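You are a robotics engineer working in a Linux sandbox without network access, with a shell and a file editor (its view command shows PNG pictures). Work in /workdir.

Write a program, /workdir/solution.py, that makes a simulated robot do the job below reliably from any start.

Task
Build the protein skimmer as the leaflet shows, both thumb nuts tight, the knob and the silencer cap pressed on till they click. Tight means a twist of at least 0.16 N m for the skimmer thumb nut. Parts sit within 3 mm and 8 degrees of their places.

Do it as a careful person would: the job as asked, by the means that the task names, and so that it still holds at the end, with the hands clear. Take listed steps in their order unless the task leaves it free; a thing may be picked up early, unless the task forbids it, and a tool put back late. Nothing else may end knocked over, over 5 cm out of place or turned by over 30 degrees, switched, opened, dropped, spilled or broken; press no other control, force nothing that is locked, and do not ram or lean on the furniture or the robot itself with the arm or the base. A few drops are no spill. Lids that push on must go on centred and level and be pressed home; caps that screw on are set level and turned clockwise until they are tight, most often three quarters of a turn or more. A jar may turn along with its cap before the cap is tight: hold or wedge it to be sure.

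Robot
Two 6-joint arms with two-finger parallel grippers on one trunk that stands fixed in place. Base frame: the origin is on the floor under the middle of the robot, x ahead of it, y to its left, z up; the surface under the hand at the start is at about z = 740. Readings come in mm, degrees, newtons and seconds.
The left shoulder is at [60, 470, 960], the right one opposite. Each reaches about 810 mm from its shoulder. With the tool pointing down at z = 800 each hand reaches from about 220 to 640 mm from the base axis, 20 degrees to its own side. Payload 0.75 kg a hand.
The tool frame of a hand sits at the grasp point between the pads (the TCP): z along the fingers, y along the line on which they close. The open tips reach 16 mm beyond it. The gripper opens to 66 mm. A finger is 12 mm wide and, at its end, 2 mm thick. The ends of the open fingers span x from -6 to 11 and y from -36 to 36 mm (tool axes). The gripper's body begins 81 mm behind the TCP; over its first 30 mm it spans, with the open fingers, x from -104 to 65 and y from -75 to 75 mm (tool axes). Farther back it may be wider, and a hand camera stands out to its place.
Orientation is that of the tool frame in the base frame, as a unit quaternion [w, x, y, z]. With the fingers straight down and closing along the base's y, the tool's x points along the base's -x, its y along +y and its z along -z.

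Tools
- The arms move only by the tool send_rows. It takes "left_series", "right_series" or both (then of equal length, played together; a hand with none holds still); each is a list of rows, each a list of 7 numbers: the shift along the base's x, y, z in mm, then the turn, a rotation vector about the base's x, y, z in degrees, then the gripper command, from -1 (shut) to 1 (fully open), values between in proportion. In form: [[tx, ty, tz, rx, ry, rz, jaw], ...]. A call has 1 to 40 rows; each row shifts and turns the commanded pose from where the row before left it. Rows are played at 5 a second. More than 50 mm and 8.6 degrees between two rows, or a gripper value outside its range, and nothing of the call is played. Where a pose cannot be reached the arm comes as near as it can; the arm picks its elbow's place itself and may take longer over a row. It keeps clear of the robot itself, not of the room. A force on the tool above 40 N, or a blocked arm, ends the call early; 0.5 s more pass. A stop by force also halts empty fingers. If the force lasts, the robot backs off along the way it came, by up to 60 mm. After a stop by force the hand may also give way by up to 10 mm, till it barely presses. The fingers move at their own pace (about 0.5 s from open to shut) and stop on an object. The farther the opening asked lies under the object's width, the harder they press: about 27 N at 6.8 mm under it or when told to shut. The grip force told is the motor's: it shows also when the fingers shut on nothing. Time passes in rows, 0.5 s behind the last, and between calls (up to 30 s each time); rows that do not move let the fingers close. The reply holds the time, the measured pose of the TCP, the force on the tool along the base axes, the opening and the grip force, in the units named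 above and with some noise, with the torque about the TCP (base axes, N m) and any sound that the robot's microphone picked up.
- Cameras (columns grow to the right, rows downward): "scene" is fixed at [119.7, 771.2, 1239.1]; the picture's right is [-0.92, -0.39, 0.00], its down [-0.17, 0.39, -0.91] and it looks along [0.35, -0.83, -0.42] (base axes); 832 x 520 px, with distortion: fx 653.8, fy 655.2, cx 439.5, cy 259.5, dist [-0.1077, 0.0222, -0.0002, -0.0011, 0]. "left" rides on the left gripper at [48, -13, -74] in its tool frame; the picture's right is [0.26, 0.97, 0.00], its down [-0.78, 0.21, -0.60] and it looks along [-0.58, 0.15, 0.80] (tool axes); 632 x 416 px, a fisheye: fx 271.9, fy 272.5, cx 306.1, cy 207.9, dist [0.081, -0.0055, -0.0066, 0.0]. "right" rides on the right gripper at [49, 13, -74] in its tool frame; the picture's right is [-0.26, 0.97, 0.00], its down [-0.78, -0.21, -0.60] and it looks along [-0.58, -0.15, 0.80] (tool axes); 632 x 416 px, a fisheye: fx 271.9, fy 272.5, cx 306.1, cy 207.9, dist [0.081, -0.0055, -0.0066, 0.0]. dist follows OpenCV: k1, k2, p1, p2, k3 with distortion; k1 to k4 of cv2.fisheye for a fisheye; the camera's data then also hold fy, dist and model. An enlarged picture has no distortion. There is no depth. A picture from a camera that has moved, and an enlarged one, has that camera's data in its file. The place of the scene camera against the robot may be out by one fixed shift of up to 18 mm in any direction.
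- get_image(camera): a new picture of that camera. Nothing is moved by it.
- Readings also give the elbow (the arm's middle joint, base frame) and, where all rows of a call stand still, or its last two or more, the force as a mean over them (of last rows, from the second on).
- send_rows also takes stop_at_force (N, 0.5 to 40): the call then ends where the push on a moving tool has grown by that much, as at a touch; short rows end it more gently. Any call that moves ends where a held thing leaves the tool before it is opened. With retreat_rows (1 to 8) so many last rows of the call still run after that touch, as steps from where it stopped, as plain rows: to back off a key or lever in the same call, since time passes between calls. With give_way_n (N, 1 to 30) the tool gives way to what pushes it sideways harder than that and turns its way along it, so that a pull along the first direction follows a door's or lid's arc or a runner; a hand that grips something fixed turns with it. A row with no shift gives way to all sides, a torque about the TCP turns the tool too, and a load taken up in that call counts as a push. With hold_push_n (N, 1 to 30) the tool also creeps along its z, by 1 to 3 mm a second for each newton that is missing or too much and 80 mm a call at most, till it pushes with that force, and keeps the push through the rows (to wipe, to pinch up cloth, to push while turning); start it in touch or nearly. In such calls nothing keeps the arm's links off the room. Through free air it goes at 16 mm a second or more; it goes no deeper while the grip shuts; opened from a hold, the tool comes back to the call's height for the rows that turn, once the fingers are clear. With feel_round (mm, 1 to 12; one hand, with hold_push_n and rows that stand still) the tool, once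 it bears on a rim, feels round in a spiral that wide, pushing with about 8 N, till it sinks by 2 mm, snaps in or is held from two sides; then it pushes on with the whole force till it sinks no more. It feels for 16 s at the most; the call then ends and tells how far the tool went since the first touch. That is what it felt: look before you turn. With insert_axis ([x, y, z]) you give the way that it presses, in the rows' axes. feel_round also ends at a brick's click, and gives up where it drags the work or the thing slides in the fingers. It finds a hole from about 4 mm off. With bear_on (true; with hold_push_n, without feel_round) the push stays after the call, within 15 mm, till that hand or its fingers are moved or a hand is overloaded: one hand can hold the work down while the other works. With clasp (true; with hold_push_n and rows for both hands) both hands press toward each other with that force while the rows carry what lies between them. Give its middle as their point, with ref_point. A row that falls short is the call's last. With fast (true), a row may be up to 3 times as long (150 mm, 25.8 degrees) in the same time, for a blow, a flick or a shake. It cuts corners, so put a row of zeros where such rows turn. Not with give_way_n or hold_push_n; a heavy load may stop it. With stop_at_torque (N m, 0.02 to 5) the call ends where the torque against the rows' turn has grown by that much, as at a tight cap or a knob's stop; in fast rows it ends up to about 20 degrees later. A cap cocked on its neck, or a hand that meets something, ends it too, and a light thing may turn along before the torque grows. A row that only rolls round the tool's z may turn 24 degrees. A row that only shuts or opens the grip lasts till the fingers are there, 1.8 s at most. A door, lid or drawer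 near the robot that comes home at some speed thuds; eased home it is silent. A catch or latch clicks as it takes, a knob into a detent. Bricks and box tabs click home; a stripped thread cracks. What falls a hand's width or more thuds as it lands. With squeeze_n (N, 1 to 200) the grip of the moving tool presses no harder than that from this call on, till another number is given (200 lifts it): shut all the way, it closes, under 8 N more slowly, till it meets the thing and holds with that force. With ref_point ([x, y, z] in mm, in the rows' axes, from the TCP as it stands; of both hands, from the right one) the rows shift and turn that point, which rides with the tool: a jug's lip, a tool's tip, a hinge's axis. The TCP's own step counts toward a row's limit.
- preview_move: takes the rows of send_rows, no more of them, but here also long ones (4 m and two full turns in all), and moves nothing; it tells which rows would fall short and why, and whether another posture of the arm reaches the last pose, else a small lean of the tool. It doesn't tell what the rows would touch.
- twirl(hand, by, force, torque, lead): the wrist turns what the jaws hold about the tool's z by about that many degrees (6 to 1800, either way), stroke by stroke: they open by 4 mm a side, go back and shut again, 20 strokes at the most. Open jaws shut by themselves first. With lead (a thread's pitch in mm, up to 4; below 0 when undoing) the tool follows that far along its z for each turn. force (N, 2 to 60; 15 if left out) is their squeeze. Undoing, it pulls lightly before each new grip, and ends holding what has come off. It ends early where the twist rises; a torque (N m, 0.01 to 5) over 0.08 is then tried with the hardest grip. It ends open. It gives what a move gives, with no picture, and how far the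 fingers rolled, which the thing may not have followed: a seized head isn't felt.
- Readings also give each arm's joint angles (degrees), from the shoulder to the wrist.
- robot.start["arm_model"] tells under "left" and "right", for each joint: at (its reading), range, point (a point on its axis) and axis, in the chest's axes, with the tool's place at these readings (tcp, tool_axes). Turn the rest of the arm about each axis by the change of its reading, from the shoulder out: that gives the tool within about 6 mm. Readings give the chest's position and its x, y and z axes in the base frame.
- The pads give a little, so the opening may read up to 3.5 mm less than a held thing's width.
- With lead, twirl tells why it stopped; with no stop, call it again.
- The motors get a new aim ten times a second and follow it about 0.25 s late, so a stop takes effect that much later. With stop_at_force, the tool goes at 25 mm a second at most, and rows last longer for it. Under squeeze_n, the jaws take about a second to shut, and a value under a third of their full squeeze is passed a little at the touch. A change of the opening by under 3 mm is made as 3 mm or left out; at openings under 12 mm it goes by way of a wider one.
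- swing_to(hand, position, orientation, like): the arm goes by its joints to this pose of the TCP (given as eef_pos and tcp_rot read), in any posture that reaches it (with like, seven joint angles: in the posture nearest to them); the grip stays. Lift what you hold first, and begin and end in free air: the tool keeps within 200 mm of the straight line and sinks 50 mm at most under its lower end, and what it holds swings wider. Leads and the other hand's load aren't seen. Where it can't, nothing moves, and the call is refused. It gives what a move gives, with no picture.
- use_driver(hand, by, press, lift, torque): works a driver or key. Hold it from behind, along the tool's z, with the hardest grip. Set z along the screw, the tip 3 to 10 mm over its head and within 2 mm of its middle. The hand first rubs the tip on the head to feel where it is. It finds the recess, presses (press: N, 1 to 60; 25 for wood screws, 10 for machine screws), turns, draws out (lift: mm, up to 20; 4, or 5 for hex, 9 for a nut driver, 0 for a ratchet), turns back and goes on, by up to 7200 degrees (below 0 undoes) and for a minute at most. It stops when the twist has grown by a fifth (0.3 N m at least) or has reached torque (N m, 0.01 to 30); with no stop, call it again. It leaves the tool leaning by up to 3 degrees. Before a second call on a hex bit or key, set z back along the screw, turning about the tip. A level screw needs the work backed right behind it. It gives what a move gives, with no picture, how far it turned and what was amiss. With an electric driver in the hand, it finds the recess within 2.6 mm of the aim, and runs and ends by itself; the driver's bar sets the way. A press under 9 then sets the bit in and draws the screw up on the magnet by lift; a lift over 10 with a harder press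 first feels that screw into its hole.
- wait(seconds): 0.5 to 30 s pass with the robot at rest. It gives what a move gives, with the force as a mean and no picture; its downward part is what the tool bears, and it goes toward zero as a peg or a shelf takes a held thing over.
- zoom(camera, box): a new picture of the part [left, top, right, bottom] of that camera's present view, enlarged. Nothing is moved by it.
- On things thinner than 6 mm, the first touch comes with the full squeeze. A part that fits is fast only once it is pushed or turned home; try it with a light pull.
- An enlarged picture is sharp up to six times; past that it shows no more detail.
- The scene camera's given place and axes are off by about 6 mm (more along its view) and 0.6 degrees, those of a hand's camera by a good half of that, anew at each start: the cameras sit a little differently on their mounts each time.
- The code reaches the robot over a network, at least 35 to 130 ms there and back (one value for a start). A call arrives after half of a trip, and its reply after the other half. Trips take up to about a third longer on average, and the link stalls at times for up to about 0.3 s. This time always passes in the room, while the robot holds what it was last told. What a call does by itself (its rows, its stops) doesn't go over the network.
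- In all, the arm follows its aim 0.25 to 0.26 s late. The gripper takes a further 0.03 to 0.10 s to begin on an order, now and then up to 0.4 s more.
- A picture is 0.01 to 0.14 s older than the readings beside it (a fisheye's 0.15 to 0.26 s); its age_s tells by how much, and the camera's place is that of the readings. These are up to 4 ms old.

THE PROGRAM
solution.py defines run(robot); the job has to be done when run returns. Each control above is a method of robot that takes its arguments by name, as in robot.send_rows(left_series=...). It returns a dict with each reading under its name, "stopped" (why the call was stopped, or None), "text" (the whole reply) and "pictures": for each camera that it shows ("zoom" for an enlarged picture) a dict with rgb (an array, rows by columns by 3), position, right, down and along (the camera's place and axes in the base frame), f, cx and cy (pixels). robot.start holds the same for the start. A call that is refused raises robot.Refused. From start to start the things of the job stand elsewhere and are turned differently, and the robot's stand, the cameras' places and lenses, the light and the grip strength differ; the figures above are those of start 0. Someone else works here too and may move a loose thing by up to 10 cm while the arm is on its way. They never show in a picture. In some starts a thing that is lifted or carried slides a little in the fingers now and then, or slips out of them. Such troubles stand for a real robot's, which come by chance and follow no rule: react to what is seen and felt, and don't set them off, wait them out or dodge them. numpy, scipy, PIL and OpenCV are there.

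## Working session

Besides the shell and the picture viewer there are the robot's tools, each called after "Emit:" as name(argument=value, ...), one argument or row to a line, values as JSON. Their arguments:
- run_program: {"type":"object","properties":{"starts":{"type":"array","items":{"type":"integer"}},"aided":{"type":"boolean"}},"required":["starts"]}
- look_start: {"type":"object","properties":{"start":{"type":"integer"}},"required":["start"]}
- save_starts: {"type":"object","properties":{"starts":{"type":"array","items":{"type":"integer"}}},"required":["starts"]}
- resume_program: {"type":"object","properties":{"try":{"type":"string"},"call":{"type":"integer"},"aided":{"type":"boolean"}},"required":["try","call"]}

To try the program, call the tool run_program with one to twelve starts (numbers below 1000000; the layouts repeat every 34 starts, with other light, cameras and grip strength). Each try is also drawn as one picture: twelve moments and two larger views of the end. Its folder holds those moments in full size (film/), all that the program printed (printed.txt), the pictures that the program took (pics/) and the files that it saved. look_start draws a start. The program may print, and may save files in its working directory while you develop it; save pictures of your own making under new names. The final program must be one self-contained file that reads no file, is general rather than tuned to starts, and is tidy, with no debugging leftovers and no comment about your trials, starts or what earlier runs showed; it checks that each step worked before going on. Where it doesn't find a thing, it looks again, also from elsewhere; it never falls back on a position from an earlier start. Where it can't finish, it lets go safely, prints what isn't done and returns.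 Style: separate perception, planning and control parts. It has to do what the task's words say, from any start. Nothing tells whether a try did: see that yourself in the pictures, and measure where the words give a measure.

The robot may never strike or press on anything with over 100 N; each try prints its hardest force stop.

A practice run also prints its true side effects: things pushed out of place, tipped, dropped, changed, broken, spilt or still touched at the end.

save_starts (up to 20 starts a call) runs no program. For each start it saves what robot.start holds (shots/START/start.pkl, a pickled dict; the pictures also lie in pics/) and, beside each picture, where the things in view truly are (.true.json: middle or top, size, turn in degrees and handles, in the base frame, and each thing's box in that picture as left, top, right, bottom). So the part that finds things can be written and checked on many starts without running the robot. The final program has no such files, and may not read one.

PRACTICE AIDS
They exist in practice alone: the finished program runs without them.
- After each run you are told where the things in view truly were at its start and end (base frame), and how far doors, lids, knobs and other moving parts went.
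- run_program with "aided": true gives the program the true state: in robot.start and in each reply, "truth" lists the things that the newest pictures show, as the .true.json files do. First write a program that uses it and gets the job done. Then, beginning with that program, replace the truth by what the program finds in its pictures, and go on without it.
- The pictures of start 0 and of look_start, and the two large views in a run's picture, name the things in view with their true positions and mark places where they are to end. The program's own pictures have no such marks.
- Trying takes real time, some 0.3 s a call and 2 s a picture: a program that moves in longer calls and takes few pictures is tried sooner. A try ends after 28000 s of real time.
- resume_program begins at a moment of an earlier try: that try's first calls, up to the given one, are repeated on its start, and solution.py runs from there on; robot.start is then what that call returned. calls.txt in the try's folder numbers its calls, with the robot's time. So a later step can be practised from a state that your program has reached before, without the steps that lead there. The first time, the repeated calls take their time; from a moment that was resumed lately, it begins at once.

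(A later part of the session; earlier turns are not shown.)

```bash
cd /workdir && cat src/k_job.py src/c_parts.py
```

```text
# ======================================================================
# Control: looking round
# ======================================================================

FINDING_ORDER = ("base", "seal board", "pipe stand", "cone plate", "cup lid", "bubble plate", "collection cup", "pump",
                 "knob", "silencer cap", "first nut", "second nut", "silencer", "foam", "large seal", "small seal",
                 "body tube", "neck tube")
SURVEYS = ([(360, 450), (600, 450), (480, 360), (600, 270), (600, 90), (480, 180), (360, 90), (360, 270)],
           [(330, 360), (480, 520), (680, 380), (480, 270), (640, 180), (480, 40), (330, 0), (330, 180)])
TOLERANCES = np.array([3, 3, 8])
VANTAGES = ((390, 0, 0), (330, 0.7, -1), (330, -0.6, 1), (360, 0.35, 0.8), (360, -0.3, -0.8))


class Scout:
    """Takes the hands' cameras to where they find things."""

    def __init__(self, world, hands):
        self.world, self.hands, self.estimate = world, hands, world.estimate

    def overlook(self, arm, point, vantage):
        """Brings a camera over a point, if that can be done."""
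        distance, around, roll = vantage
        q = overlook(arm, point, distance, around * arm.sign, roll * arm.sign)
        if q is None:
            return False
        if not self.world.held_by(arm):
            arm.opening = Arm.OPEN
        try:
            self.hands.travel(arm, arm.pose_at(q))
        except Trouble:
            return False
        return True

    def cameras_over(self, point, most=3):
        """One after the other, cameras that have just been brought over a point."""
        arms = sorted(self.world.arms, key=lambda arm: norm(point - arm.origin))
        visits = (self.world.eyes[arm] for arm in arms for vantage in VANTAGES if self.overlook(arm, point, vantage))
        return itertools.islice(visits, most)

    def cameras_beside(self, point, radius):
        """One after the other, the two cameras, each just brought to where it sees a point from the side."""
        for arm in self.world.arms:
            self.hands.go_home(arm)
            yield from self.hands.watch(arm, point, radius)[1:]

    def view(self, camera, point, half):
        return View(camera, self.world.picture(camera, point + lattice((-half, half), (-half, half), [0])))

    def calibrate(self):
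        """Finds the base, and learns the errors of both arms by looking at it from several sides."""
        base, middle = self.world.things["base"], np.array([480, 0, TABLE_Z])
        for arm in self.world.arms:
            arm.anchor()
        for arm in self.world.arms:
            self.hands.go_home(arm)
            self.world.look_at_fingers(arm)
        if not any(self.find_base(camera, self.view(camera, middle, 200)) for camera in self.cameras_over(middle, 8)):
            raise Trouble("the base is not found")
        for arm in self.world.arms:
            sightings = (vantage for vantage in VANTAGES if self.overlook(arm, base.T[:3, 3] + 50 * EZ, vantage)
                         and self.world.look(self.world.eyes[arm], base, least=0.4))
            if len(list(itertools.islice(sightings, 4))) < 2:
                raise Trouble(f"the {arm.side} camera does not make out the base")
            self.hands.go_home(arm)
            log('offsets', arm.joints.offsets / DEG)  #D

    def find_base(self, camera, view):
        """Locates the base with a camera whose errors are not known yet."""
        base, fits = self.world.things["base"], []
        for _, T in Chart(self.world, [view]).guesses(base):
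            self.estimate.put(base.frame, None, T, base.standing_spread(15))
            fits.append((self.world.fit(camera, view.picture, base.solids, base.frame), T))
        fit, T = max(fits, key=lambda entry: entry[0].quality, default=(None, None))
        if fit and fit.quality > 0.42:
            self.estimate.put(base.frame, None, T, base.standing_spread(60))
            self.world.accept(camera, fit, base.frame)
            base.located = True
        return base.located

    def missing(self):
        return [thing.name for thing in self.world.things.values() if not thing.located]

    def find_missing(self, views):
        """Locates what some views show of the missing things; gives whether none is missing now."""
        for name in FINDING_ORDER:
            if not self.world.things[name].located:
                Chart(self.world, views).find(self.world.things[name])
        return not self.missing()

    def survey(self):
        """Looks over the whole table, if need be twice, till nothing is missing."""
        views = []
        for points, vantage in zip(SURVEYS, VANTAGES[::3]):
            for arm in self.world.arms:
                for point in np.array([(x, y * arm.sign, TABLE_Z) for x, y in points]):
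                    if self.overlook(arm, point, vantage):
                        views.append(self.view(self.world.eyes[arm], point, 165))
            self.world.table = Chart(self.world, views).table()
            if self.find_missing(views):
                return
        raise Trouble(f"not found: {', '.join(self.missing())}")

    def sees(self, thing):
        """Whether a thing shows about where it is thought to be."""
        self.world.jostle(thing, 20)
        return any(self.world.look(camera, thing, least=0.36 if thing.glassy else 0.45)
                   for camera in self.cameras_over(thing.T[:3, 3], 2))

    def check_skimmer(self, doubted):
        """Locates the base anew with all that is on it, but not by a part that is in doubt; it may have been moved."""
        base = self.world.things["base"]
        mark = self.world.marks(doubted, base)[0]
        self.estimate.loosen(base.frame, spreads(35, 0, 0, 10))
        around = base.T[:3, 3] + lattice((-170, 170), (-170, 170), [40])
        if not any(self.world.look(camera, mark, around=around, least=0.4) for camera in self.cameras_over(mark.T[:3, 3], 5)):
            self.search(base)
        self.world.jostle(base, 5)

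    def inspect(self):
        """Measures all parts of the built skimmer anew from two sides; gives the steps whose parts are out of place."""
        base, parts = self.world.things["base"], [self.world.things[step.part] for step in LEAFLET]
        for part in parts:
            self.estimate.loosen(part.frame, spreads(0.5, 0.5, min(2, 60 / part.height), 0))
        for camera in self.cameras_beside(base.T[:3, 3] + 170 * EZ, 60):
            self.world.look(camera, base, *parts[:4], least=0.4)
            self.world.look(camera, *parts[4:], around=base.T[:3, 3] + lattice((-70, 70), (-70, 70), (125, 265)), least=0.4)
        log('INSPECT', *['%s %.1f/%.1f/%.0f' % (s.part, *misfit(p, self.world.things[s.host].T @ pose(s.seat))) for s, p in zip(LEAFLET, parts)])  #D
        return [step for step, part in zip(LEAFLET, parts)
                if np.any(misfit(part, self.world.things[step.host].T @ pose(step.seat)) > TOLERANCES)]

    def finds_at_seat(self, step):
        """Looks for a part all along the way into its seat; a seal may also hang askew on the rim."""
        part, host = self.world.things[step.part], self.world.things[step.host]
        reach, views = part.radius + 25, []
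        around = apply(host.T, step.seat + lattice((-reach, reach), (-reach, reach), (-15, step.gates[0] + part.height)))
        for camera in self.cameras_beside(apply(host.T, step.seat + step.gates[0] * EZ), part.radius):
            self.world.look(camera, *self.world.marks(part, host))
            views.append(View(camera, self.world.picture(camera, around)))
        seat, chart = host.T @ pose(step.seat), Chart(self.world, views)
        guesses = [raised(seat, up) for up in np.linspace(0, step.gates[0], int(step.gates[0] / 9) + 2)]
        if step.finish == "slip on":
            guesses += [seat @ pose((step.gates[0] - 4) * EZ, rot_z(spin) @ rot_y(tilt * DEG))
                        for tilt, spins in ((22, SPINS[::4]), (46, SPINS[::2])) for spin in spins]
        spread = spreads(2, 3, min(60 / part.height, 8), 0)
        quality, T = max((chart.test(part.solids, T, spread) for T in guesses), key=lambda tested: tested[0])
        log('  at seat', part.name, '%.2f' % quality, np.array(misfit(SimpleNamespace(T=T, round=True), seat)))  #D
        if quality > (0.38 if part.glassy else 0.48):
            self.estimate.put(part.frame, host.frame, inv(host.T) @ T, spread / 2)
            part.located = True
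            return True
        return False

    def search(self, thing):
        """Looks for a thing round where it last was, and then everywhere."""
        self.world.lose(thing)
        point, views = thing.T[:3, 3], []
        for camera in self.cameras_over(point):
            views.append(self.view(camera, point, 165))
            if self.find_missing(views):
                return
        self.survey()


# ======================================================================
# The job
# ======================================================================

class Job:
    ATTEMPTS = 12

    def __init__(self, world):
        self.world, self.things = world, world.things
        self.planner = Planner(world)
        self.hands = Hands(world, self.planner)
        self.scout = Scout(world, self.hands)
        self.carry, self.left = None, list(LEAFLET)

    def run(self):
        self.scout.calibrate()
        self.scout.survey()
        checkpoint(self.world, 'surveyed')  #D
        self.make_room()
        self.build(LEAFLET)
        self.left = self.scout.inspect()

    def build(self, steps):
        self.planner.reserved = [(self.things["base"], self.things["base"].T)]
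        for step in steps:
            checkpoint(self.world, '%d %s' % (LEAFLET.index(step), step.part))  #D
            if step.part == "first nut":
                self.pair_nuts()
            self.insist(self.things[step.part], lambda: self.advance(step), step)
            self.left.remove(step)
        checkpoint(self.world, 'end')  #D

    def insist(self, thing, advance, step=None):
        """Repeats the next thing to do for a part till it is done, and sets right what goes wrong on the way."""
        upset = False
        for _ in range(self.ATTEMPTS):
            try:
                if upset:
                    self.recover(thing, step)
                    upset = False
                if advance():
                    return
            except Trouble as trouble:
                print(f"{trouble}; looking again")
                log('TROUBLE', trouble)  #D
                upset = True
        raise Trouble(f"the {thing.name} could not be put in its place")

    def recover(self, thing, step):
        """Gets the hands clear, and finds out where the skimmer and a part are now."""
        arm = self.world.holder(thing)
        if arm and not grips(arm, thing):
            self.world.lose(thing)
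            arm = None
        for each in self.world.arms:
            self.hands.back_off(each)
        if arm:
            self.world.slipped(arm, thing, 4)
        if thing is not self.things["base"]:
            self.scout.check_skimmer(thing)
        if not arm:
            at_seat = step and norm((thing.T[:3, 3] - apply(self.things[step.host].T, step.seat))[:2]) < 50
            if not (self.scout.finds_at_seat(step) if at_seat else thing.located and self.scout.sees(thing)):
                self.scout.search(thing)

    def take(self, thing, carry):
        if carry.arm is None:
            raise Trouble(f"no hand can carry the {thing.name}")
        self.carry = carry
        self.hands.pick(thing, carry)

    def shift(self, thing, plan):
        """Carries a part to another place on the table."""
        if not self.world.holder(thing):
            self.take(thing, plan())
        self.hands.set_down(thing, self.carry)
        return True

    def make_room(self):
        """Brings the base to where both hands work well, after clearing loose parts from there."""
        base, place = self.things["base"], self.planner.work_place()
        if place is None:
            raise Trouble("there is no place for the base within reach")
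        log('place', place[:2, 3], '%.0f' % (yaw_of(place) / DEG), 'from', base.T[:2, 3], '%.0f' % (yaw_of(base.T) / DEG))  #D
        self.planner.reserved = [(base, place)]
        for thing in self.planner.in_the_way(place):
            self.insist(thing, lambda: self.shift(thing, lambda: self.planner.aside(thing)))
        if norm(twist_between(base.T, place) / spreads(8, 8, 5, 5)) > 1:
            self.insist(base, lambda: self.shift(base, lambda: self.planner.carry(base, base.T, place)))

    def pair_nuts(self):
        """Gives each stud the nut that lies on its side."""
        first, second = self.things["first nut"], self.things["second nut"]
        a, b = apply(self.things["base"].T, [step.seat for step in LEAFLET if step.finish == "screw"])
        if (a - b)[1] * (first.T - second.T)[1, 3] < 0:
            first.name, second.name = second.name, first.name
            self.things.update({nut.name: nut for nut in (first, second)})

    def advance(self, step):
        """Does what a part needs next; gives True once it is seen to sit fast in its place."""
        part, host = self.things[step.part], self.things[step.host]
        level, height, tilt = misfit(part, host.T @ pose(step.seat))
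        centred = level < 2.2 and tilt < 7
        if part.frame.parent is not host.frame:
            self.bring(step)
        elif not (centred or lodged(part, host.T @ pose(step.seat), step)):
            caught = step.finish == "slip on" and level < 6 and height < step.gates[0] - 0.5
            (self.hands.straighten if caught else self.bring)(step)
        elif step.finish == "screw":
            if part.secured:
                return True
            self.hands.screw(step)
        elif not part.secured or height > np.clip(1 + 0.4 * part.pushes, 1.4, 2.7) or tilt > 6:
            self.hands.push(step)
        else:
            return True
        return False

    def bring(self, step):
        """Takes a part from where it is to its seat, passing it on over the table where one grasp will not do."""
        part = self.things[step.part]
        while not self.world.holder(part):
            low = step.gates[0] - 2 if step.finish == "slip on" else 0
            goal = raised(self.things[step.host].T @ pose(step.seat), low)
            route = self.planner.route(part, goal, step.gates[0] + HOVER - low, [0] if step.finish == "screw" else LEANS)
            self.take(part, route[0] if route else Carry())
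            if len(route) > 1:
                self.insist(part, lambda: self.shift(part, lambda: self.planner.aside(part)))
        self.hands.fit(step, self.carry)

    def put_away(self, arm):
        """Stands whatever a hand still holds on the table."""
        for thing in self.world.held_by(arm):
            carry = self.planner.unload(thing)
            if carry.arm is None:
                raise Trouble(f"there is no free place for the {thing.name}")
            self.hands.set_down(thing, carry, by_feel=True)

    def park(self):
        """Leaves both hands empty and clear of the work, as far as that can be done."""
        for action, arm in itertools.product((self.hands.back_off, self.put_away, self.hands.go_home), self.world.arms):
            try:
                action(arm)
            except (Trouble, arm.robot.Refused) as trouble:
                print(trouble)


def run(robot):
    job = Job(World(robot))
    try:
        job.run()
    except (Trouble, robot.Refused) as trouble:
        print(f"Giving up: {trouble}")
    job.park()
    print(f"Not done: {', '.join(step.part for step in job.left)}" if job.left else "The skimmer is built.")


# ======================================================================
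# The robot's hand and the parts of the kit, in mm; a part's origin is the middle of its underside
# ======================================================================

TABLE_Z = 740.0
PLATFORM_X, PLATFORM_Z = 195.0, 845.0

PADS = np.array([3.55, 0.0, 13.6])
HAND_BODY = [box(FINGER, *span, outlined=False) for span in (
    ((-21, 22), (-75, 75), (-104, -76)), ((-35, 35), (-45, 45), (-104, -91)), ((-35, 35), (-35, 35), (-215, -104)),
    ((-113, -35), (-24, 24), (-140, -98)))]
ARM_LINK = [rod(FINGER, 36, -25, 325, outlined=False)]


def table_top(corners):
    return [Block(TABLE, [(x, y, z) for x, y in corners for z in (TABLE_Z - 30, TABLE_Z)])]


@functools.lru_cache
def hand_camera(sign):
    return [box(FINGER, (22, 48), (-sign * 5, -sign * 22), (-94, -85), False),
            box(FINGER, (43, 68), (-sign * 1, -sign * 28), (-99, -70), False)]


@functools.lru_cache(maxsize=64)
def fingers(width):
    """The two fingers at an opening, in the tool's axes."""
    blade = (((-1.45, 8.55), (0.05, 1.7), 15.6), ((-19.3, 18.15), (4.95, 24.1), -34))
    bulge = (((-19, 18), (5, 24), -33), ((-23, 28), (5.5, 28), -43), ((-27, 31), (5.5, 29), -52),
             ((-27, 28), (5.5, 29), -60))
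    root = (((-20, 22), (4, 29), -60), ((-20, 22), (4, 29), -76))
    return [Block(FINGER, [(x, side * (width / 2 + y), z) for xs, ys, z in piece for x in xs for y in ys], piece is blade)
            for side in (1, -1) for piece in (blade, bulge, root)]


def tube(material, inner, outer, bottom, top):
    return Lathe(material, [(inner, bottom), (outer, bottom), (outer, top), (inner, top)])


def seal(inner, outer, c):
    return Lathe(BLACK, [(inner + c, 0), (outer - c, 0), (outer, c), (outer, 5 - c), (outer - c, 5), (inner + c, 5),
                         (inner, 5 - c), (inner, c)])


SHAPES = {
    "base": [
        Block(WHITE, [(sx * (89.8 - d), sy * (59.8 - d), z) for sx in (1, -1) for sy in (1, -1)
                      for d, z in ((1.9, 0), (0, 1.9), (0, 10.4), (1.6, 12))]),
        *[rod(WHITE, 6, 12, 127, (x, -10)) for x in (-66, 66)],
        *[Lathe(STEEL, [(0, 127), (3, 127), (3, 143), (1.9, 144), (0, 144)], (x, -10)) for x in (-66, 66)],
        Lathe(WHITE, [(20.75, 12), (25.2, 12), (25.2, 21.5), (23.7, 23), (22.25, 23), (20.75, 21.5)], (0, -10)),
        Lathe(BLUE, [(5.45, 12), (10.25, 12), (10.25, 26), (8.25, 26), (5.45, 23)], (-46, 36)),
        Lathe(RED, [(8.55, 12), (13.3, 12), (13.3, 26), (11.4, 26), (8.55, 23)], (46, 36))],
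    "seal board": [box(WOOD, (-97, 72), (-35.5, 35.5), (0, 8)), box(WOOD, (-76.5, -4.5), (-8, 8), (8, 17)),
                   box(WOOD, (15, 66.5), (-6, 6), (8, 17))],
    "pipe stand": [box(WOOD, (-51, 117.5), (-34.5, 34.5), (0, 8)), box(WOOD, (-46, 47), (-22, 22), (8, 40))],
    "pump": [Lathe(BLACK, [(0, 0), (19, 0), (20, 1), (20, 37), (16.4, 40), (5.95, 40), (5.95, 54.5), (4.5, 56), (0, 56)])],
    "large seal": [seal(25.87, 29.13, 0.65)],
    "bubble plate": [Lathe(RED, [(6.5, 0), (23.55, 0), (23.55, 10.5), (22.55, 11.5), (6.5, 11.5)])],
    "body tube": [tube(GLASS, 25.85, 29, 0, 110)],
    "cone plate": [
        box(RED, (-79.9, 79.9), (-35.8, 61.9), (0.1, 7.9)),
        Lathe(WHITE, [(11, 8), (29, 8), (18, 30.5), (18, 50), (15.55, 50), (14.4, 48.8), (14.4, 36), (11, 36)]),
        *[rod(RED, radius, 7, 7.92, at) for radius, at in ((3.75, (66, 0)), (3.75, (-66, 0)), (5.8, (-46, 46)),
                                                           (8.8, (46, 46)))]],
    "thumb nut": [Lathe(WHITE, [(3.4, 0), (8, 0), (8, 6), (12.55, 6), (12.55, 16), (11.5, 17), (3.4, 17)])],
    "air pipe": [Lathe(BLUE, [(2.75, 0), (4, 0), (5, 1), (5, 144), (4, 145), (2.75, 145)])],
    "outlet pipe": [Lathe(WHITE, [(5.5, 0), (7, 0), (8, 1), (8, 149), (7, 150), (5.5, 150)])],
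    "silencer": [Lathe(BLUE, [(5.4, 0), (8.9, 0), (8.9, 9.7), (15, 14.2), (15, 16), (18.5, 19.3), (18.5, 27), (15, 27),
                              (15, 35.6), (11.9, 35.6), (11.9, 16), (0, 16), (0, 12), (5.4, 12)])],
    "knob": [Lathe(BLACK, [(8.3, 0), (14.25, 0), (14.25, 11.3), (13.85, 11.8), (13.85, 15.6), (11.8, 17.7), (0, 17.7),
                           (0, 12), (8.3, 12)])],
    "foam": [Lathe(YELLOW, [(0, 0), (9.8, 0), (11.2, 1.4), (11.2, 30.5), (9.7, 32), (0, 32)])],
    "silencer cap": [Lathe(WHITE, [(15.4, 0), (18.5, 0), (18.5, 24), (16.5, 26), (0, 26), (0, 22), (15.4, 22)])],
    "neck tube": [tube(GLASS, 11.15, 14, 0, 63.6)],
    "small seal": [seal(14.55, 19.05, 0.8)],
    "collection cup": [tube(RED, 14.65, 29.05, 0, 3), tube(GLASS, 26, 29.05, 3, 59.7), tube(GLASS, 14.65, 17.3, 3, 21.7)],
    "cup lid": [Lathe(RED, [(0, 0), (23.2, 0), (25.2, 2), (25.2, 6), (30, 6), (30, 9), (29, 10), (0, 10)]),
                Lathe(WHITE, [(0, 10), (9, 10), (9, 24), (7, 26), (0, 26)])],
}

RIDERS = {"seal board": {"large seal": (-40, 0, 17), "small seal": (40, 0, 17)},
          "pipe stand": {"outlet pipe": (-25, 0, 8), "air pipe": (25, 0, 8)}}


@functools.lru_cache
def cloud(kind):
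    return surface(SHAPES[kind], 5.0)


class Grip(NamedTuple):
    """Where the pads take a part: across its middle, or across its wall at a radius."""
    height: float
    width: float
    wall: float = 0.0
    lift: float = 25.0
    pinch: float = 66.0
    centre: tuple = (0, 0)
    tuck: float = 1.7
    weight: float = 0.0


GRIPS = {
    "base": Grip(17, 50.3, centre=(0, -10), weight=4.2), "large seal": Grip(4.3, 3.1, wall=27.6, tuck=3),
    "pump": Grip(30, 40), "bubble plate": Grip(7, 47.1), "body tube": Grip(99, 58),
    "cone plate": Grip(41, 36, weight=1.3), "thumb nut": Grip(10, 25.1),
    "air pipe": Grip(136, 10, lift=52), "outlet pipe": Grip(140, 16, lift=52), "silencer": Grip(24, 37, lift=40),
    "knob": Grip(10, 28.3), "foam": Grip(26, 22.4, pinch=6), "silencer cap": Grip(17, 37), "neck tube": Grip(54, 28),
    "small seal": Grip(4.3, 4.4, wall=16.8, tuck=2.2), "collection cup": Grip(50, 58.1), "cup lid": Grip(19, 18),
}


class Finish(NamedTuple):
    """How deep and how near the middle a part lies once it has entered, the least and most force that push it home,
    and the depth from which it stays by itself."""
    depth: float
    leeway: float
    forces: tuple = ()
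    hold: float = 2.0


FINISHES = {"set": Finish(2.2, 5, (5, 15)), "press": Finish(2.2, 5, (25, 30)), "click": Finish(0.4, 1.9, (30, 30)),
            "slip on": Finish(0.8, 1.5, (20, 25), 0.3), "screw": Finish(0.4, 1.9)}


class Step(NamedTuple):
    """A part goes to a seat in its host's axes; the gates are the heights above the seat at which it must enter."""
    part: str
    host: str
    seat: tuple
    gates: tuple
    finish: str = "set"


LEAFLET = [
    Step("large seal", "base", (0, -10, 12), (11,), "slip on"),
    Step("pump", "base", (0, -10, 12), (11,)),
    Step("bubble plate", "pump", (0, 0, 40), (16,)),
    Step("body tube", "base", (0, -10, 17), (47, 6)),
    Step("cone plate", "base", (0, -10, 127), (17,)),
    Step("first nut", "base", (-66, -10, 135), (9,), "screw"),
    Step("second nut", "base", (66, -10, 135), (9,), "screw"),
    Step("air pipe", "base", (-46, 36, 12), (123, 14), "press"),
    Step("outlet pipe", "base", (46, 36, 12), (123, 14), "press"),
    Step("silencer", "air pipe", (0, 0, 133), (12,)),
    Step("knob", "outlet pipe", (0, 0, 138), (12,), "click"),
    Step("foam", "silencer", (0, 0, 16), (19.6,)),
    Step("silencer cap", "silencer", (0, 0, 27), (21, 8.6), "click"),
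    Step("neck tube", "cone plate", (0, 0, 36), (14,)),
    Step("small seal", "neck tube", (0, 0, 14), (49.6,), "slip on"),
    Step("collection cup", "neck tube", (0, 0, 19), (44.6,)),
    Step("cup lid", "collection cup", (0, 0, 53.7), (6,), "press"),
]
```

```bash
cd /workdir && cat src/h_plan.py src/g_arm.py
```

```text
# ======================================================================
# Planning: clearance, ways through the air, grasps and places
# ======================================================================

SPINS = np.radians(np.arange(0, 360, 15))
LEANS = np.radians([0, 10, -10, 20, -20, 28, -28, 35, -35, 41, 46, 52])


def beyond(value, limit, scale):
    """A cost that grows with the square of how far a value lies past a limit."""
    return max((value - limit) / scale, 0.0) ** 2


class Obstacles:
    """Points to keep clear of."""

    def __init__(self, clouds):
        self.points = np.vstack([np.zeros((0, 3)), *clouds])

    @classmethod
    def of_things(cls, placed):
        return cls(apply(T, cloud(thing.kind)) for thing, T in placed)

    @classmethod
    def of_arm(cls, arm, *postures):
        return cls(apply(T, surface(solids, 22.0)) for q in postures for solids, T in arm.bodies(q))

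    def near(self, point, radius):
        return Obstacles([self.points[np.linalg.norm(self.points[:, :2] - point[:2], axis=1) < radius]])

    def gap(self, solids, T, enough):
        """The distance to some solids at a pose, if it is less than enough."""
        lowest = apply(T, bounds(solids))[:, 2].min()
        x, y, z = points = apply(inv(T), self.points[self.points[:, 2] > lowest - enough]).T.copy()
        for solid in solids:
            low, high = solid.low - max(enough, 0), solid.high + max(enough, 0)
            near = (z > low[2]) & (z < high[2]) & (x > low[0]) & (x < high[0]) & (y > low[1]) & (y < high[1])
            if near.any():
                enough = min(enough, solid.distance(points[:, near].T).min())
        return enough


def height_over_table(solids, T):
    """How far blocks stay from the table, and from the platform that the arms stand on."""
    x, _, z = apply(T, np.vstack([solid.corners for solid in solids])).T
    return np.minimum(z - TABLE_Z, np.maximum(x - PLATFORM_X, z - PLATFORM_Z)).min()


def posture_cost(q):
    """Low where the elbow is bent, the wrist is far from straight and no joint is near its end."""
    if q is None:
        return math.inf
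    _, _, elbow, twist, pitch, roll = q / DEG
    return beyond(elbow, 52, -18) + beyond(pitch, 35, -14) + (twist / 75) ** 2 + 0.5 * (roll / 150) ** 4


def grasp(thing, spin, lean, side=1):
    """The tool's pose in a part's axes."""
    grip, R = GRIPS[thing.kind], tool_axes(spin, lean)
    return pose([*grip.centre, grip.height] + side * grip.wall * R[:, 1] - R @ PADS, R)


def touch(thing, spin, lean):
    """The tool's pose in a part's axes with the fingertips resting on its top."""
    R = tool_axes(spin, lean)
    return pose(thing.height * EZ - R @ (PADS + [5 * np.sign(lean), 0, 2]), R)


def touch_width(thing):
    return 2 * thing.rim - GRIPS[thing.kind].tuck


def open_width(thing):
    return min(GRIPS[thing.kind].width + 12, Arm.OPEN)


def approach_height(thing, G):
    """How far the tool must rise from a grasp till the fingertips are well above the part."""
    return thing.height - apply(G, PADS)[2] + 24


def home_posture(arm):
    return arm.solve(pose([250, 380 * arm.sign, 1030], tool_axes(-0.4 * arm.sign)))


class Carry(NamedTuple):
    """An arm takes a part by a grasp and sets it at a pose."""
    cost: float = math.inf
    arm: Arm = None
    grasp: np.ndarray = None
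    goal: np.ndarray = None


class Planner:
    def __init__(self, world):
        self.world = world
        self.reserved = []

    def standing(self, *but):
        """The things that stand in the room, with their poses."""
        return [(thing, thing.T) for thing in self.world.located()
                if thing not in but and not any(thing.frame.hangs_on(arm.tool) for arm in self.world.arms)]

    def way(self, arm, goal):
        """Joint angles to pass on the lowest free way to a posture, or None."""
        things = Obstacles.of_things(self.standing())
        other = self.world.other(arm)
        neighbour = Obstacles.of_arm(other, other.angles)
        held = self.world.held_by(arm)

        def gap(q):
            bodies = arm.bodies(q, max(arm.opening, arm.width))
            floor = height_over_table(*bodies[0]) + 8
            for thing in held:
                bodies.append((thing.solids, arm.pose_at(q) @ thing.frame.local))
                floor = min(floor, apply(bodies[-1][1], thing.corners)[:, 2].min() - TABLE_Z + 8)
            return min(floor, *(min(things.gap(*body, 22), neighbour.gap(*body, 50) - 28) for body in bodies))

        def free(stations, margin):
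            for a, b in zip([start, *stations], stations):
                for share in np.linspace(0, 1, int(np.abs(b - a) @ [520, 350, 250, 200, 200, 110] / 18) + 2)[1:]:
                    q = a + (b - a) * share
                    allowed = min(near - 2 + 0.05 * norm(forward(q)[:3, 3] - point) for point, near in ends)
                    if gap(q) < min(margin, allowed):
                        return False
            return True

        start = arm.angles
        ends = [(forward(q)[:3, 3], gap(q)) for q in (start, goal)]
        lowest = min(point[2] for point, _ in ends)
        for margin in (20, 12, 6, 2):
            if free([goal], margin):
                return [goal]
            for detour, rise in itertools.product((False, True), range(40, 440, 45)):
                middle = (climb(home_posture(arm), lowest + rise) or [home_posture(arm)])[-1:] * detour
                stations = climb(start, lowest + rise) + middle + climb(goal, lowest + rise)[::-1] + [goal]
                if free(stations, margin):
                    return stations
        return None

    def grasp_costs(self, arm, thing, T, grasps, rise, obstacles, bound, opening=None):
        """For each grasp of a part at a pose, the cost of coming to it from above."""
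        hand, tips = HAND_BODY + hand_camera(arm.sign), fingers(opening or open_width(thing))
        itself = Obstacles.of_things([(thing, T)])
        costs = np.full(len(grasps), math.inf)
        for k, G in enumerate(grasps):
            tool = T @ G
            cost = posture_cost(arm.solve(tool))
            if cost >= bound[k] or min(height_over_table(tips, tool) - 1.2, height_over_table(hand, tool) - 6) < 0:
                continue
            top = max(rise, approach_height(thing, G))
            cost = max(cost, 0.7 * posture_cost(arm.solve(T @ raised(G, top + 8))))
            gap = 14.0
            for up in np.linspace(4, top, 3) if cost < bound[k] else ():
                at = T @ raised(G, up)
                gap = obstacles.gap(tips, at, obstacles.gap(hand, at, gap + 4) - 4)
                if gap < 2.5 or itself.gap(tips, at, 3) < 1.5 or itself.gap(hand, at, 8) < 7:
                    break
            else:
                costs[k] = cost + beyond(gap, 14, -7)
        return costs

    def carry(self, thing, start, goal, rise=0.0, leans=LEANS, bound=math.inf, placed=None, may_spin=True):
        """The best way for one arm to take a part from one pose to another; a round part may spin on the way."""
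        everything = Obstacles.of_things(self.standing(thing) if placed is None else placed)
        here, there = (everything.near(T[:3, 3], 260) for T in (start, goal))
        best, lift = Carry(bound), GRIPS[thing.kind].lift
        for lean, arm, side in itertools.product(leans, self.world.arms, (1, -1) if GRIPS[thing.kind].wall else (1,)):
            own = (lean / (28 * DEG)) ** 2 + 0.3 * (lean < 0)
            if own >= best.cost:
                continue
            grasps = [grasp(thing, spin, lean, side) for spin in SPINS]
            heights = np.array([apply(start @ G, PADS)[2] for G in grasps])
            own += heights.max() - heights
            taking = own + self.grasp_costs(arm, thing, start, grasps, lift, here, best.cost - own)
            first = np.full(len(SPINS), taking.argmin()) if thing.round and may_spin else np.arange(len(SPINS))
            if taking.min() >= best.cost:
                continue
            left = np.where(np.isinf(taking[first]), 0, min(best.cost, 1e9) - taking[first])
            total = taking[first] + self.grasp_costs(arm, thing, goal, grasps, rise, there, left)
            k = total.argmin()
            if total[k] < best.cost:
                best = Carry(total[k], arm, grasps[first[k]], spun(goal, SPINS[k] - SPINS[first[k]]))
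        return best if best.arm else Carry()

    def push(self, thing, goal):
        """The best way to push a part down to a pose with the fingertips, one of them on its higher side."""
        obstacles, best = Obstacles.of_things(self.standing(thing)).near(goal[:3, 3], 260), Carry()
        for lean, arm in itertools.product(LEANS[:7], self.world.arms):
            touches = [touch(thing, spin, lean) for spin in np.radians(np.arange(0, 360, 5))]
            own = (lean / (7 * DEG)) ** 2 + np.array([
                norm(twist_between(arm.T, goal @ G) / spreads(300, 300, 180, 180))
                + (np.cross(thing.T[:3, 2], (goal @ G)[:3, 1])[2] / (3 * DEG)) ** 2 for G in touches])
            costs = own + self.grasp_costs(arm, thing, goal, touches, thing.T[2, 3] - goal[2, 3] + 24, obstacles,
                                           best.cost - own, touch_width(thing) + 5)
            if costs.min() < best.cost:
                best = Carry(costs.min(), arm, touches[costs.argmin()], goal)
        return best

    def crowded(self, arm, poses):
        """Whether the other arm is too near for the tool to go to some poses."""
        other = self.world.other(arm)
        neighbour = Obstacles.of_arm(other, other.angles)
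        postures = [arm.solve(T, limits=False) for T in poses]
        return any(neighbour.gap(*body, 45) < 45 for q in postures if q is not None for body in arm.bodies(q))

    def free_places(self, thing):
        """Poses on the table at which a part would stand clear of everything, the handiest first."""
        taken = np.vstack([apply(T, cloud(other.kind))[::3, :2] for other, T in self.standing(thing)])
        radius = np.linalg.norm(cloud(thing.kind)[:, :2], axis=1).max()
        spots = lattice(np.arange(270, 600, 20), np.arange(-480, 481, 20)).astype(float)
        room = cKDTree(taken).query(spots)[0] - radius
        for other, T in self.reserved:
            room = np.minimum(room, cKDTree(apply(T, cloud(other.kind))[:, :2]).query(spots)[0] - radius - 35)
        reach = np.min([np.linalg.norm(spots - arm.origin[:2], axis=1) for arm in self.world.arms], axis=0)
        cost = np.abs(reach - 470) / 100 + np.linalg.norm(spots - thing.T[:2, 3], axis=1) / 300 + 2 * ramp(room, 50, 10)
        cost[(room < 12) | (self.world.inland(spots) < radius + 20)] = math.inf
        while cost.min() < math.inf:
            spot = spots[cost.argmin()]
            cost[np.linalg.norm(spots - spot, axis=1) < 55] = math.inf
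            for turn in (0,) if thing.round else (0, 1, -1, 2):
                yield pose([*spot, TABLE_Z], rot_z(yaw_of(thing.T) + turn * math.pi / 2))

    def aside(self, thing):
        """A carry of a part to a free place."""
        best = Carry()
        for count, place in enumerate(self.free_places(thing)):
            best = min(best, self.carry(thing, thing.T, place, bound=best.cost), key=lambda carry: carry.cost)
            if best.cost < 1 + 0.5 * count:
                break
        return best

    def unload(self, thing):
        """A carry of a held part, as it is held, to a free place."""
        arm, G = self.world.holder(thing), inv(thing.frame.local)
        obstacles, grasps = Obstacles.of_things(self.standing()), [pose(rotation=rot_z(spin)) @ G for spin in SPINS]
        for place in self.free_places(thing):
            costs = self.grasp_costs(arm, thing, place, grasps, 25, obstacles, np.full(len(SPINS), 8))
            if costs.min() < 8:
                return Carry(costs.min(), arm, G, spun(place, SPINS[costs.argmin()]))
        return Carry()

    def route(self, thing, goal, rise=0.0, leans=LEANS):
        """The carries that bring a part to a pose: one, or two with a new grasp on the table between them."""
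        direct = self.carry(thing, thing.T, goal, rise, leans)
        best, bound = [direct] if direct.arm else [], direct.cost - 3
        for count, place in enumerate(self.free_places(thing)):
            if bound < 1.5 + 0.4 * count:
                break
            second = self.carry(thing, place, goal, rise, leans, bound)
            first = self.carry(thing, thing.T, place, bound=bound - second.cost) if second.arm else second
            if first.arm:
                best, bound = [first, second], first.cost + second.cost
        return best

    def in_the_way(self, T):
        """The things that would stand too near the base at a pose."""
        plate, near = SHAPES["base"][0], []
        for thing, at in self.standing(self.world.things["base"]):
            points = apply(inv(T) @ at, cloud(thing.kind)[::4]) * [1, 1, 0] + 6 * EZ
            roomy = thing.round and thing.kind not in ("pump", "bubble plate", "body tube")
            if thing.frame.parent is None and plate.distance(points).min() < (35 if roomy else 14):
                near.append(thing)
        return near

    def work_place(self):
        """A pose for the base at which both arms reach it well and the nuts can be turned from straight above."""
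        base, plate = self.world.things["base"], self.world.things["cone plate"]
        shoulders = np.array([arm.origin[:2] for arm in self.world.arms])
        poses = [pose([x, y, TABLE_Z], rot_z(yaw)) for x, y, yaw in lattice(range(290, 420, 15), range(-120, 121, 20), SPINS[::2])]
        ranked = []
        for T in [base.T] + poses:
            studs = apply(T, [step.seat for step in LEAFLET if step.finish == "screw"])
            reach = np.linalg.norm(studs[:, None, :2] - shoulders, axis=2)
            if reach.min(1).max() < 565 and self.world.inland(apply(T, base.corners)).min() > 0:
                near = self.in_the_way(T)
                if all(thing.round for thing in near):
                    cost = beyond(reach.mean(0).max(), 530, 35) + beyond(reach.min(1).max(), 520, 30) + len(near)
                    ranked.append((cost, T, near))
        best, bound = None, math.inf
        for count, (cost, T, near) in enumerate(sorted(ranked, key=lambda entry: entry[0])):
            if cost + 0.15 * count >= bound:
                break
            if not np.allclose(T, base.T):
                cost += 1 + 0.5 * min(self.carry(base, base.T, T, placed=self.standing(base, *near)).cost, 30)
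            if cost < bound:
                placed = self.standing(base, plate, *near) + [(base, T)]
                cost += 0.5 * min(self.carry(plate, plate.T, T @ pose((0, -10, 127)), 35, placed=placed).cost, 10)
            if cost < bound:
                best, bound = T, cost
        return best

    def viewpoints(self, arm, point, clear_of=(), distances=(230, 280, 340), hidden_by=(), radius=25.0):
        """Postures from which a hand's camera sees a point from the side, the best first."""
        things = Obstacles.of_things(self.standing())
        other = self.world.other(arm)
        neighbour = Obstacles.of_arm(other, *(clear_of or [other.angles]))
        placed = [(thing.solids, T) for thing, T in self.standing()] + list(hidden_by)
        ranked = []
        for distance, around, elevation in itertools.product(distances, range(-60, 61, 20), (22, 35, 50)):
            q = view_posture(arm, point, distance, arm.azimuth(point) + around * DEG, elevation * DEG)
            if q is None:
                continue
            bodies = arm.bodies(q, Arm.OPEN)
            if height_over_table(*bodies[0]) < 40 or any(things.gap(*body, 25) < 25 or neighbour.gap(*body, 60) < 60
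                                                         for body in bodies):
                continue
            eye = (arm.pose_at(q) @ self.world.eyes[arm].frame.local)[:3, 3]
            targets = point + np.linspace(-radius, radius, 7)[:, None] * unit(np.cross(point - eye, EZ))
            depth = cast_rays([(solids, shifted(T, -eye)) for solids, T in placed], unit(targets - eye))[0]
            cost = 6 * np.mean(depth < distance - radius - 15) + distance / 100 + elevation / 30 + norm(q - arm.angles) / 3
            ranked.append((cost + 0.5 * posture_cost(q) + beyond(eye[0], 200, -70), q))
        return [q for _, q in sorted(ranked, key=lambda entry: entry[0])]


def climb(q, level, step=70):
    """Postures that take the tool straight up to a level over the shoulder, drawing it in where the arm is too short."""
    T, stations = forward(q), []
    rise = level - T[2, 3]
    for up in np.linspace(0, rise, int(rise / step) + 2)[1:] if rise > 5 else ():
        wrist = T[:3, 3] - T[:3, 2] * HAND + up * EZ
        wrist[2] = min(wrist[2], 480)
        wrist[:2] *= min(1, math.sqrt(599 ** 2 - wrist[2] ** 2) / norm(wrist[:2]))
        higher = inverse(pose(wrist + T[:3, 2] * HAND, T[:3, :3]), limits=False)
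        higher[5] = q[5] + wrap(higher[5] - q[5])
        stations.append(np.clip(higher, JOINT_LOW, JOINT_HIGH))
    return stations


def view_posture(arm, point, distance, azimuth, elevation, roll=0.0, squint=0.6):
    """Joint angles at which the hand's camera sees a point, squinting toward the gap between the fingers; or None."""
    sight = rot_z(azimuth) @ rot_y(elevation) @ EX
    R = tool_axes(azimuth, 0, roll)
    R = turn_onto(R @ unit([-squint, 0.27 * squint * arm.sign, 1]), sight) @ R
    return arm.solve(pose(point - sight * distance - R @ [48, -13 * arm.sign, -74], R))


def overlook(arm, point, distance=370.0, around=0.0, roll=0.0):
    """Joint angles at which the hand's camera looks steeply down at a point, or None."""
    views = [(view_posture(arm, point, distance, arm.azimuth(point) + around, elevation * DEG, roll, 0.35), elevation)
             for elevation in range(50, 90, 5)]
    return min(views, key=lambda view: posture_cost(view[0]) + ((view[1] - 68) / 15) ** 2)[0]


# ======================================================================
# Control: one soft arm
# ======================================================================

class Trouble(Exception):
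    """A step did not go as planned."""


class Stopped(Trouble):
    """The robot ended a move early."""


class Arm:
    """Moves a tool to true poses, making up for the sag and friction of the joints."""

    OPEN = 66.0
    STIFFNESS = np.array([43, 265, 227, 10.4, 37, 10.4]) * 1000
    PLAY = spreads(0.25, 0.25, 0.06, 0.1)

    def __init__(self, robot, side, estimate):
        self.robot, self.side, self.estimate = robot, side, estimate
        self.sign = 1 if side == "left" else -1
        self.origin = np.round(np.add(robot.start["chest position"], robot.start["arm_model"][side]["point"][1]))
        self.shoulder = Frame(estimate, None, pose(self.origin + 4 * EX), spreads(3, 1.5, 0.3, 0.3))
        self.joints = Joints(estimate, self.shoulder)
        self.tool = Frame(estimate, self.joints, np.eye(4), self.PLAY)
        self.opening, self.push, self.load, self.extra_sag = self.OPEN, 0.0, 0.0, np.zeros(6)
        self.clicks = 0
        self.take(robot.start)
        self.last_aim, self.command, self.unsettled = self.joints.read, forward(self.joints.read), False

    @property
    def T(self):
        return self.tool.T

    @property
    def angles(self):
        return self.joints.angles

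    def bodies(self, q, width=OPEN, with_camera=True):
        """The solids of the hand and the links at some joint angles, with their poses; no width leaves out the fingers."""
        joints = apply(self.shoulder.T, chain(q)[0])
        hand = HAND_BODY + hand_camera(self.sign) * with_camera + ([] if width is None else fingers(width))
        links = [(ARM_LINK, pose(a, turn_onto(EZ, unit(b - a)))) for a, b in zip(joints[1:3], joints[2:4])]
        return [(hand, self.pose_at(q)), *links]

    def take(self, reply):
        """Notes the readings of a reply."""
        self.text, self.stopped = reply["text"], reply["stopped"]
        self.clicks += any(sound in (reply.get("heard") or "") for sound in ("snap", "click"))
        self.width = reply[f"{self.side}_grip_width"]
        self.force = np.array(reply[f"{self.side}_force"])
        self.torque = np.array(reply[f"{self.side}_ft_torque"])
        q = np.radians(np.delete(reply[f"{self.side}_joint angles"], 2))
        q[[0, 3, 5]] *= -self.sign
        self.read_pose = pose(reply[f"{self.side}_eef_pos"], from_quaternion(reply[f"{self.side}_tcp_rot"]))
        self.take_pose(self.read_pose, q)

    def take_pose(self, T, q):
        """Sharpens joint angles by a read pose of the tool."""
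        weights = 1 / spreads(0.07, 0.07, 0.04, 0.04)
        A = np.vstack([jacobian(q) * weights[:, None], np.eye(6) / (0.035 * DEG)])
        b = np.concatenate([twist_between(forward(q), shifted(T, -self.origin)) * weights, np.zeros(6)])
        q = q + np.linalg.lstsq(A, b, rcond=None)[0]
        self.estimate.fade(self.tool, 0.96 * math.exp(-norm(q - self.joints.read) / 0.3), self.PLAY)
        self.joints.read = q
        self.joints.correct()

    def solve(self, T, limits=True):
        """The true joint angles for a true pose of the tool, or None."""
        return inverse(inv(self.shoulder.T) @ T @ inv(self.tool.local), limits)

    def pose_at(self, q):
        return self.shoulder.T @ forward(q) @ self.tool.local

    def azimuth(self, point):
        return math.atan2(point[1] - self.origin[1], point[0] - self.origin[0])

    def sag(self, q):
        by_load = -self.load * jacobian(q)[2] / self.STIFFNESS
        return np.radians([0, 0.17, 0.16, 1.0, 0.5, 0]) * weight_torques(q) + by_load + self.extra_sag

    def friction(self, q):
        return np.radians([0.26, 0.11 * max(weight_torques(q)[1], 4), 0.48, 0.17, 0.12, 0.18])

    def aim(self, q, coming_from):
        """What the motors must be told so that the joints come to rest at true angles."""
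        return q - self.joints.offsets - self.sag(q) + self.friction(q) * np.tanh((q - coming_from) / (0.02 * DEG))

    def send(self, aims, **options):
        """Plays motor aims as rows, rounded as the robot rounds them, adding rows where aims lie too far apart."""
        rows, jaw = [], float(np.clip(2 * self.opening / self.OPEN - 1, -1, 1))
        for aim in aims:
            target = forward(aim)
            step = twist_between(self.command, target)
            for left in range(int(max(norm(step[:3]) / 49, norm(step[3:]) / (8.5 * DEG))) + 1, 0, -1):
                row = twist_between(self.command, target) / left / spreads(1, 1, 1, 1)
                row = [*row[:3].round(1).tolist(), *row[3:].round(2).tolist()]
                self.command = nudged(self.command, row * spreads(1, 1, 1, 1))
                rows.append([*row, jaw])
        self.last_aim, self.unsettled = aims[-1], True
        for first in range(0, len(rows), 40):
            self.take(self.robot.send_rows(**{f"{self.side}_series": rows[first:first + 40]}, **options))
            if self.stopped or "out of reach" in self.text:
                why = self.stopped or f"the {self.side} arm fell short"
                self.anchor()
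                raise Stopped(why)

    def anchor(self):
        """Tells the arm outright to stay where it is, so that the pose that rows count from is known."""
        self.last_aim, self.push, self.unsettled = self.aim(self.angles, self.angles), 0.0, True
        self.command = forward(self.last_aim)
        self.take(self.robot.swing_to(hand=self.side, position=(self.command[:3, 3] + self.origin).tolist(),
                                      orientation=[float(v) for v in to_quaternion(self.command[:3, :3])]))

    def follow(self, path, push=0.0, **options):
        """Goes through true joint angles, one to a row; to push down, each joint is bent as far as that force bends it."""
        pushes = np.linspace(self.push, push, len(path) + 1)[1:]
        self.push = push
        self.send([self.aim(q, before) - force * jacobian(q)[2] / self.STIFFNESS
                   for before, q, force in zip([self.angles, *path], path, pushes)], **options)

    def rest(self, seconds=0.5):
        self.take(self.robot.wait(seconds=seconds))

    def swing(self, *stations):
        """Goes through joint angles by the joints, easing into the last."""
        path = []
        for a, b in zip([self.angles, *stations], stations):
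            for count in range(int(np.abs(b - a).max() / (9 * DEG)) + 1, 80):
                poses = [forward(a + (b - a) * k / count) for k in range(count + 1)]
                steps = np.array([twist_between(A, B) for A, B in zip(poses, poses[1:])]) / spreads(42, 42, 7.6, 7.6)
                if np.linalg.norm(steps.reshape(-1, 3), axis=1).max() < 1:
                    break
            path += [a + (b - a) * (k + 1) / count for k in range(count)]
        before = [self.angles, *path][-2]
        self.extra_sag = 0.5 * self.extra_sag
        self.follow(path[:-1] + [before + (path[-1] - before) * share for share in (0.65, 0.93, 1)])

    def straight(self, start, end, step):
        """Joint angles along a straight line between two poses of the tool."""
        twist = twist_between(start, end)
        count = int(max(norm(twist[:3]) / step, norm(twist[3:]) / (7 * DEG))) + 1
        path = [self.solve(nudged(start, twist * (k + 1) / count), limits=False) for k in range(count)]
        if any(q is None for q in path):
            raise Trouble(f"the {self.side} arm cannot reach along its way")
        return path

    def move(self, T, step=15.0, **options):
        self.follow(self.straight(self.T, T, step), **options)

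    def settle(self, T, level=0.5, height=1.0, tries=9):
        """Corrects the tool's place until the readings put it at a pose."""
        for count in range(tries):
            miss = twist_between(self.T, T)
            if max(norm(miss[:2]) / level, abs(miss[2]) / height) < 1 + 0.12 * count:
                return
            self.move(T)
            if min(norm(miss[:3]), norm(twist_between(self.T, T)[:3])) > 5:
                self.relax()
                raise Trouble(f"the {self.side} hand met something")
            error = np.clip(self.angles - self.solve(T, limits=False), -DEG, DEG)
            self.extra_sag = 0.95 * self.extra_sag + (0.2 + 0.25 * np.abs(error) / DEG) * error

    def grip(self, opening):
        """Opens or shuts the fingers while the arm stays; a soft part that gives way may end the first call early."""
        self.opening = opening
        try:
            self.send([self.last_aim])
        except Stopped:
            self.send([self.last_aim])

    def relax(self):
        """Takes the strain out of the joints where they are."""
        self.follow([self.angles] * 2)
```

```bash
cd /workdir && cat tools/l.sh tools/tt.py; sh tools/l.sh 035_start53 1091 1200 | cut -c1-170
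```

```text
# usage: l.sh RUN [from [to]] : log without fit lines (F=1 with)
cd /workdir; r=$(ls -d runs/$1* | head -1); awk -v a=${2:-0} -v b=${3:-99999} '$1>=a && $1<=b || !/^[0-9]+ [0-9]+\|/' $r/dbg.txt | { [ -n "$F" ] && cat || grep -v '   fit '; } | grep -v 'hardest at [0-9]* N$' | grep -v '^ *[~^]*$' | tr -s ' ' | cut -c1-${W:-150}
# usage: tt.py RUN a b name.. : absolute truth with tilt whenever it changes
from lib import *
run=sorted(glob.glob('/workdir/runs/'+sys.argv[1]))[-1].split('/')[-1]; last={}
for e in load(run):
    if e['rep'].get('truth') and int(sys.argv[2])<=e['n']<=int(sys.argv[3]):
        T={NAMES.get(n,n):t for n,t in truth(e['rep']).items()}
        for m in sys.argv[4:]:
            if m in T:
                v=(T[m]['centre'],T[m].get('tilt'),T[m]['yaw'])
                if last.get(m)!=v[:2]: print(e['n'],m,*v); last[m]=v[:2]
1091 1524| FITTED neck tube [ 0.9 -0.2 -0.02] tilt 0.7 True
1091 1524| CHECKPOINT 14 small seal
1091 1524| pick small seal left lean 0 cost 3.2
1103 1540| at [-0.57 0.5 -0.59 0.2 0.17 0.08]
1104 1541| width 4.3
1113 1556| measured [ 0.33 -0.71 65.86] tilt 0.7 F [-5.2 11.4 -3.4]
1114 1558| aligned [0. 0.] [ 0.54 -0.18 53.56]
1115 1560| landed [ 0.43 -0.25 49.35] [ 2.2 -5.5 4.3]
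1116 1561| pushed 1 [ 0.35 -0.12 49.24] [-3.1 3.9 5. ]
1117 1562| pushed 3 [ 0.37 -0.08 49.28] [-2.4 3. 7.3]
1121 1565| aligned [-0.72 0.38] [-0.36 1. 53.51]
1122 1567| landed [-0.19 -0.3 49.06] [ 7.4 -16.2 3.1]
1123 1568| pushed 1 [-0.21 0.36 49.4 ] [-5.5 10.4 1.5]
1124 1569| pushed 3 [-0.31 0.37 49.35] [ 2. -2.5 8.5]
1127 1570| measured [-0.34 -0.27 49.34] tilt 0.2 F [ 1.1 -3.7 7.9]
1128 1572| aligned [-0.57 1.06] [-0.35 0.76 52.14]
1129 1574| landed [-0.99 -0.61 49.24] [ 8.1 -15.5 2.3]
1130 1575| pushed 1 [-1.32 0.72 49.78] [-7.1 14.8 -0.1]
1131 1576| pushed 3 [-1.22 -0.32 49.09] [ 5.3 -8.5 11.8]
1134 1578| aligned [-0.13 1.65] [-0.24 1.54 51.34]
1135 1580| landed [-0.08 0.66 49.18] [ 8.3 -15.7 3. ]
1136 1581| pushed 1 [ 0.15 0.43 49.07] [-6.3 9.8 2. ]
1137 1582| pushed 3 [-0.61 1.53 49.2 ] [-1.9 5.2 5.8]
1140 1583| measured [-0.02 1.27 48.88] tilt 0.3 F [-2.4 4.4 6.1]
1141 1585| aligned [0.89 1.24] [ 0.5 0.52 53.21]
1142 1586| landed [ 0.41 1.12 48.86] [ 7.8 -14.9 1.7]
1143 1588| pushed 1 [ 1.02 -0.26 48.89] [ 6.2 -12.2 2.7]
1144 1589| pushed 3 [ 0.8 1.03 48.84] [-6.3 11.2 3.3]
1145 1590| aligned [ 0.53 -0.42] [ 0.98 -0.56 52.33]
1146 1591| landed [ 1.4 -1.23 49.08] [ 6.2 -11.2 1.6]
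1147 1592| pushed 1 [ 1.25 -0.94 48.44] [ 3.4 -7.3 13. ]
1148 1593| pushed 3 [ 1.25 -1.08 48.4 ] [-1.5 0.3 8. ]
1151 1594| measured [ 0.82 -0.92 48.54] tilt 0.6 F [-2.2 0.6 8.5]
1156 1599| FITTED small seal [-0.35 3.16 45.19] tilt 29.7 False
1156 1599| straighten small seal right
1165 1617| at [-0.48 -0.21 -0.39 -0.26 -0.12 0.24]
1166 1618| width 4.3
1168 1622| levelled [ 3.85 -5.73 53.2 ] [ 3.5 4.5 11.8]
1173 1626| FITTED small seal [ 0.07 3.52 45.42] tilt 29.0 False
1173 1626| straighten small seal right
1181 1636| at [ 0.59 -0.04 -0.06 0.05 0.09 -0.08]
1182 1637| width 4.1
1184 1642| levelled [ 3.45 -5.68 53.19] [ 1.7 -0.2 9.5]
1189 1645| FITTED small seal [-0.08 3.41 45.35] tilt 28.7 False
1189 1645| straighten small seal right
1198 1657| at [-0.11 -0.28 -0.14 0.01 -0.08 -0.02]
1199 1658| width 4.3
```

```bash
cd /workdir && python3 tools/tt.py 035_start53 1100 1200 "small seal" "neck" | cut -c1-200 | head -60
```

```text
1100 small seal [340.0, 216.0, 759.0] 0 -83.0
1104 small seal [340.0, 216.0, 760.0] 0 -83.0
1105 small seal [341.0, 215.0, 787.0] 0 -83.0
1106 small seal [341.0, 215.0, 787.0] 1 -83.0
1108 small seal [342.0, 214.0, 788.0] 1 -83.0
1109 small seal [319.0, 4.0, 985.0] 1 -166.0
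1113 small seal [319.0, 3.0, 985.0] 1 -166.0
1114 small seal [319.0, 3.0, 973.0] 0 -166.0
1115 small seal [319.0, 3.0, 969.0] 0 -166.0
1118 small seal [319.0, 2.0, 973.0] 0 -166.0
1119 small seal [319.0, 3.0, 973.0] 0 -166.0
1120 small seal [320.0, 2.0, 972.0] 0 -166.0
1121 small seal [320.0, 2.0, 973.0] 1 -166.0
1122 small seal [319.0, 3.0, 969.0] 0 -166.0
1123 small seal [320.0, 3.0, 969.0] 0 -166.0
1128 small seal [320.0, 2.0, 972.0] 1 -166.0
1129 small seal [320.0, 3.0, 969.0] 0 -166.0
1130 small seal [321.0, 2.0, 969.0] 1 -166.0
1131 small seal [320.0, 3.0, 969.0] 1 -166.0
1132 small seal [320.0, 2.0, 970.0] 1 -166.0
1133 small seal [321.0, -1.0, 974.0] 1 -166.0
1134 small seal [320.0, 1.0, 971.0] 1 -166.0
1135 small seal [320.0, 2.0, 969.0] 0 -166.0
1136 small seal [319.0, 2.0, 969.0] 0 -166.0
1137 small seal [320.0, 1.0, 969.0] 0 -166.0
1141 small seal [320.0, 1.0, 973.0] 1 -166.0
1142 small seal [320.0, 1.0, 969.0] 1 -166.0
1143 small seal [319.0, 2.0, 969.0] 0 -166.0
1144 small seal [320.0, 1.0, 969.0] 0 -166.0
1145 small seal [319.0, 3.0, 972.0] 1 -166.0
1146 small seal [319.0, 3.0, 969.0] 0 -166.0
1147 small seal [319.0, 3.0, 969.0] 1 -166.0
1149 small seal [319.0, 3.0, 968.0] 1 -166.0
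1152 small seal [321.0, 2.0, 967.0] 25 -164.0
1153 small seal [316.0, 6.0, 965.0] 30 -162.0
1166 small seal [318.0, 6.0, 966.0] 30 -162.0
1167 small seal [327.0, 0.0, 967.0] 16 -163.0
1168 small seal [327.0, 0.0, 967.0] 17 -162.0
1169 small seal [317.0, 2.0, 966.0] 25 -163.0
1170 small seal [316.0, 7.0, 965.0] 29 -162.0
1182 small seal [317.0, 7.0, 965.0] 28 -164.0
1183 small seal [326.0, 0.0, 967.0] 17 -163.0
1184 small seal [327.0, 0.0, 967.0] 17 -162.0
1185 small seal [318.0, 3.0, 966.0] 25 -163.0
1186 small seal [316.0, 7.0, 965.0] 29 -162.0
1199 small seal [317.0, 6.0, 965.0] 28 -163.0
1200 small seal [326.0, -1.0, 967.0] 15 -164.0
```

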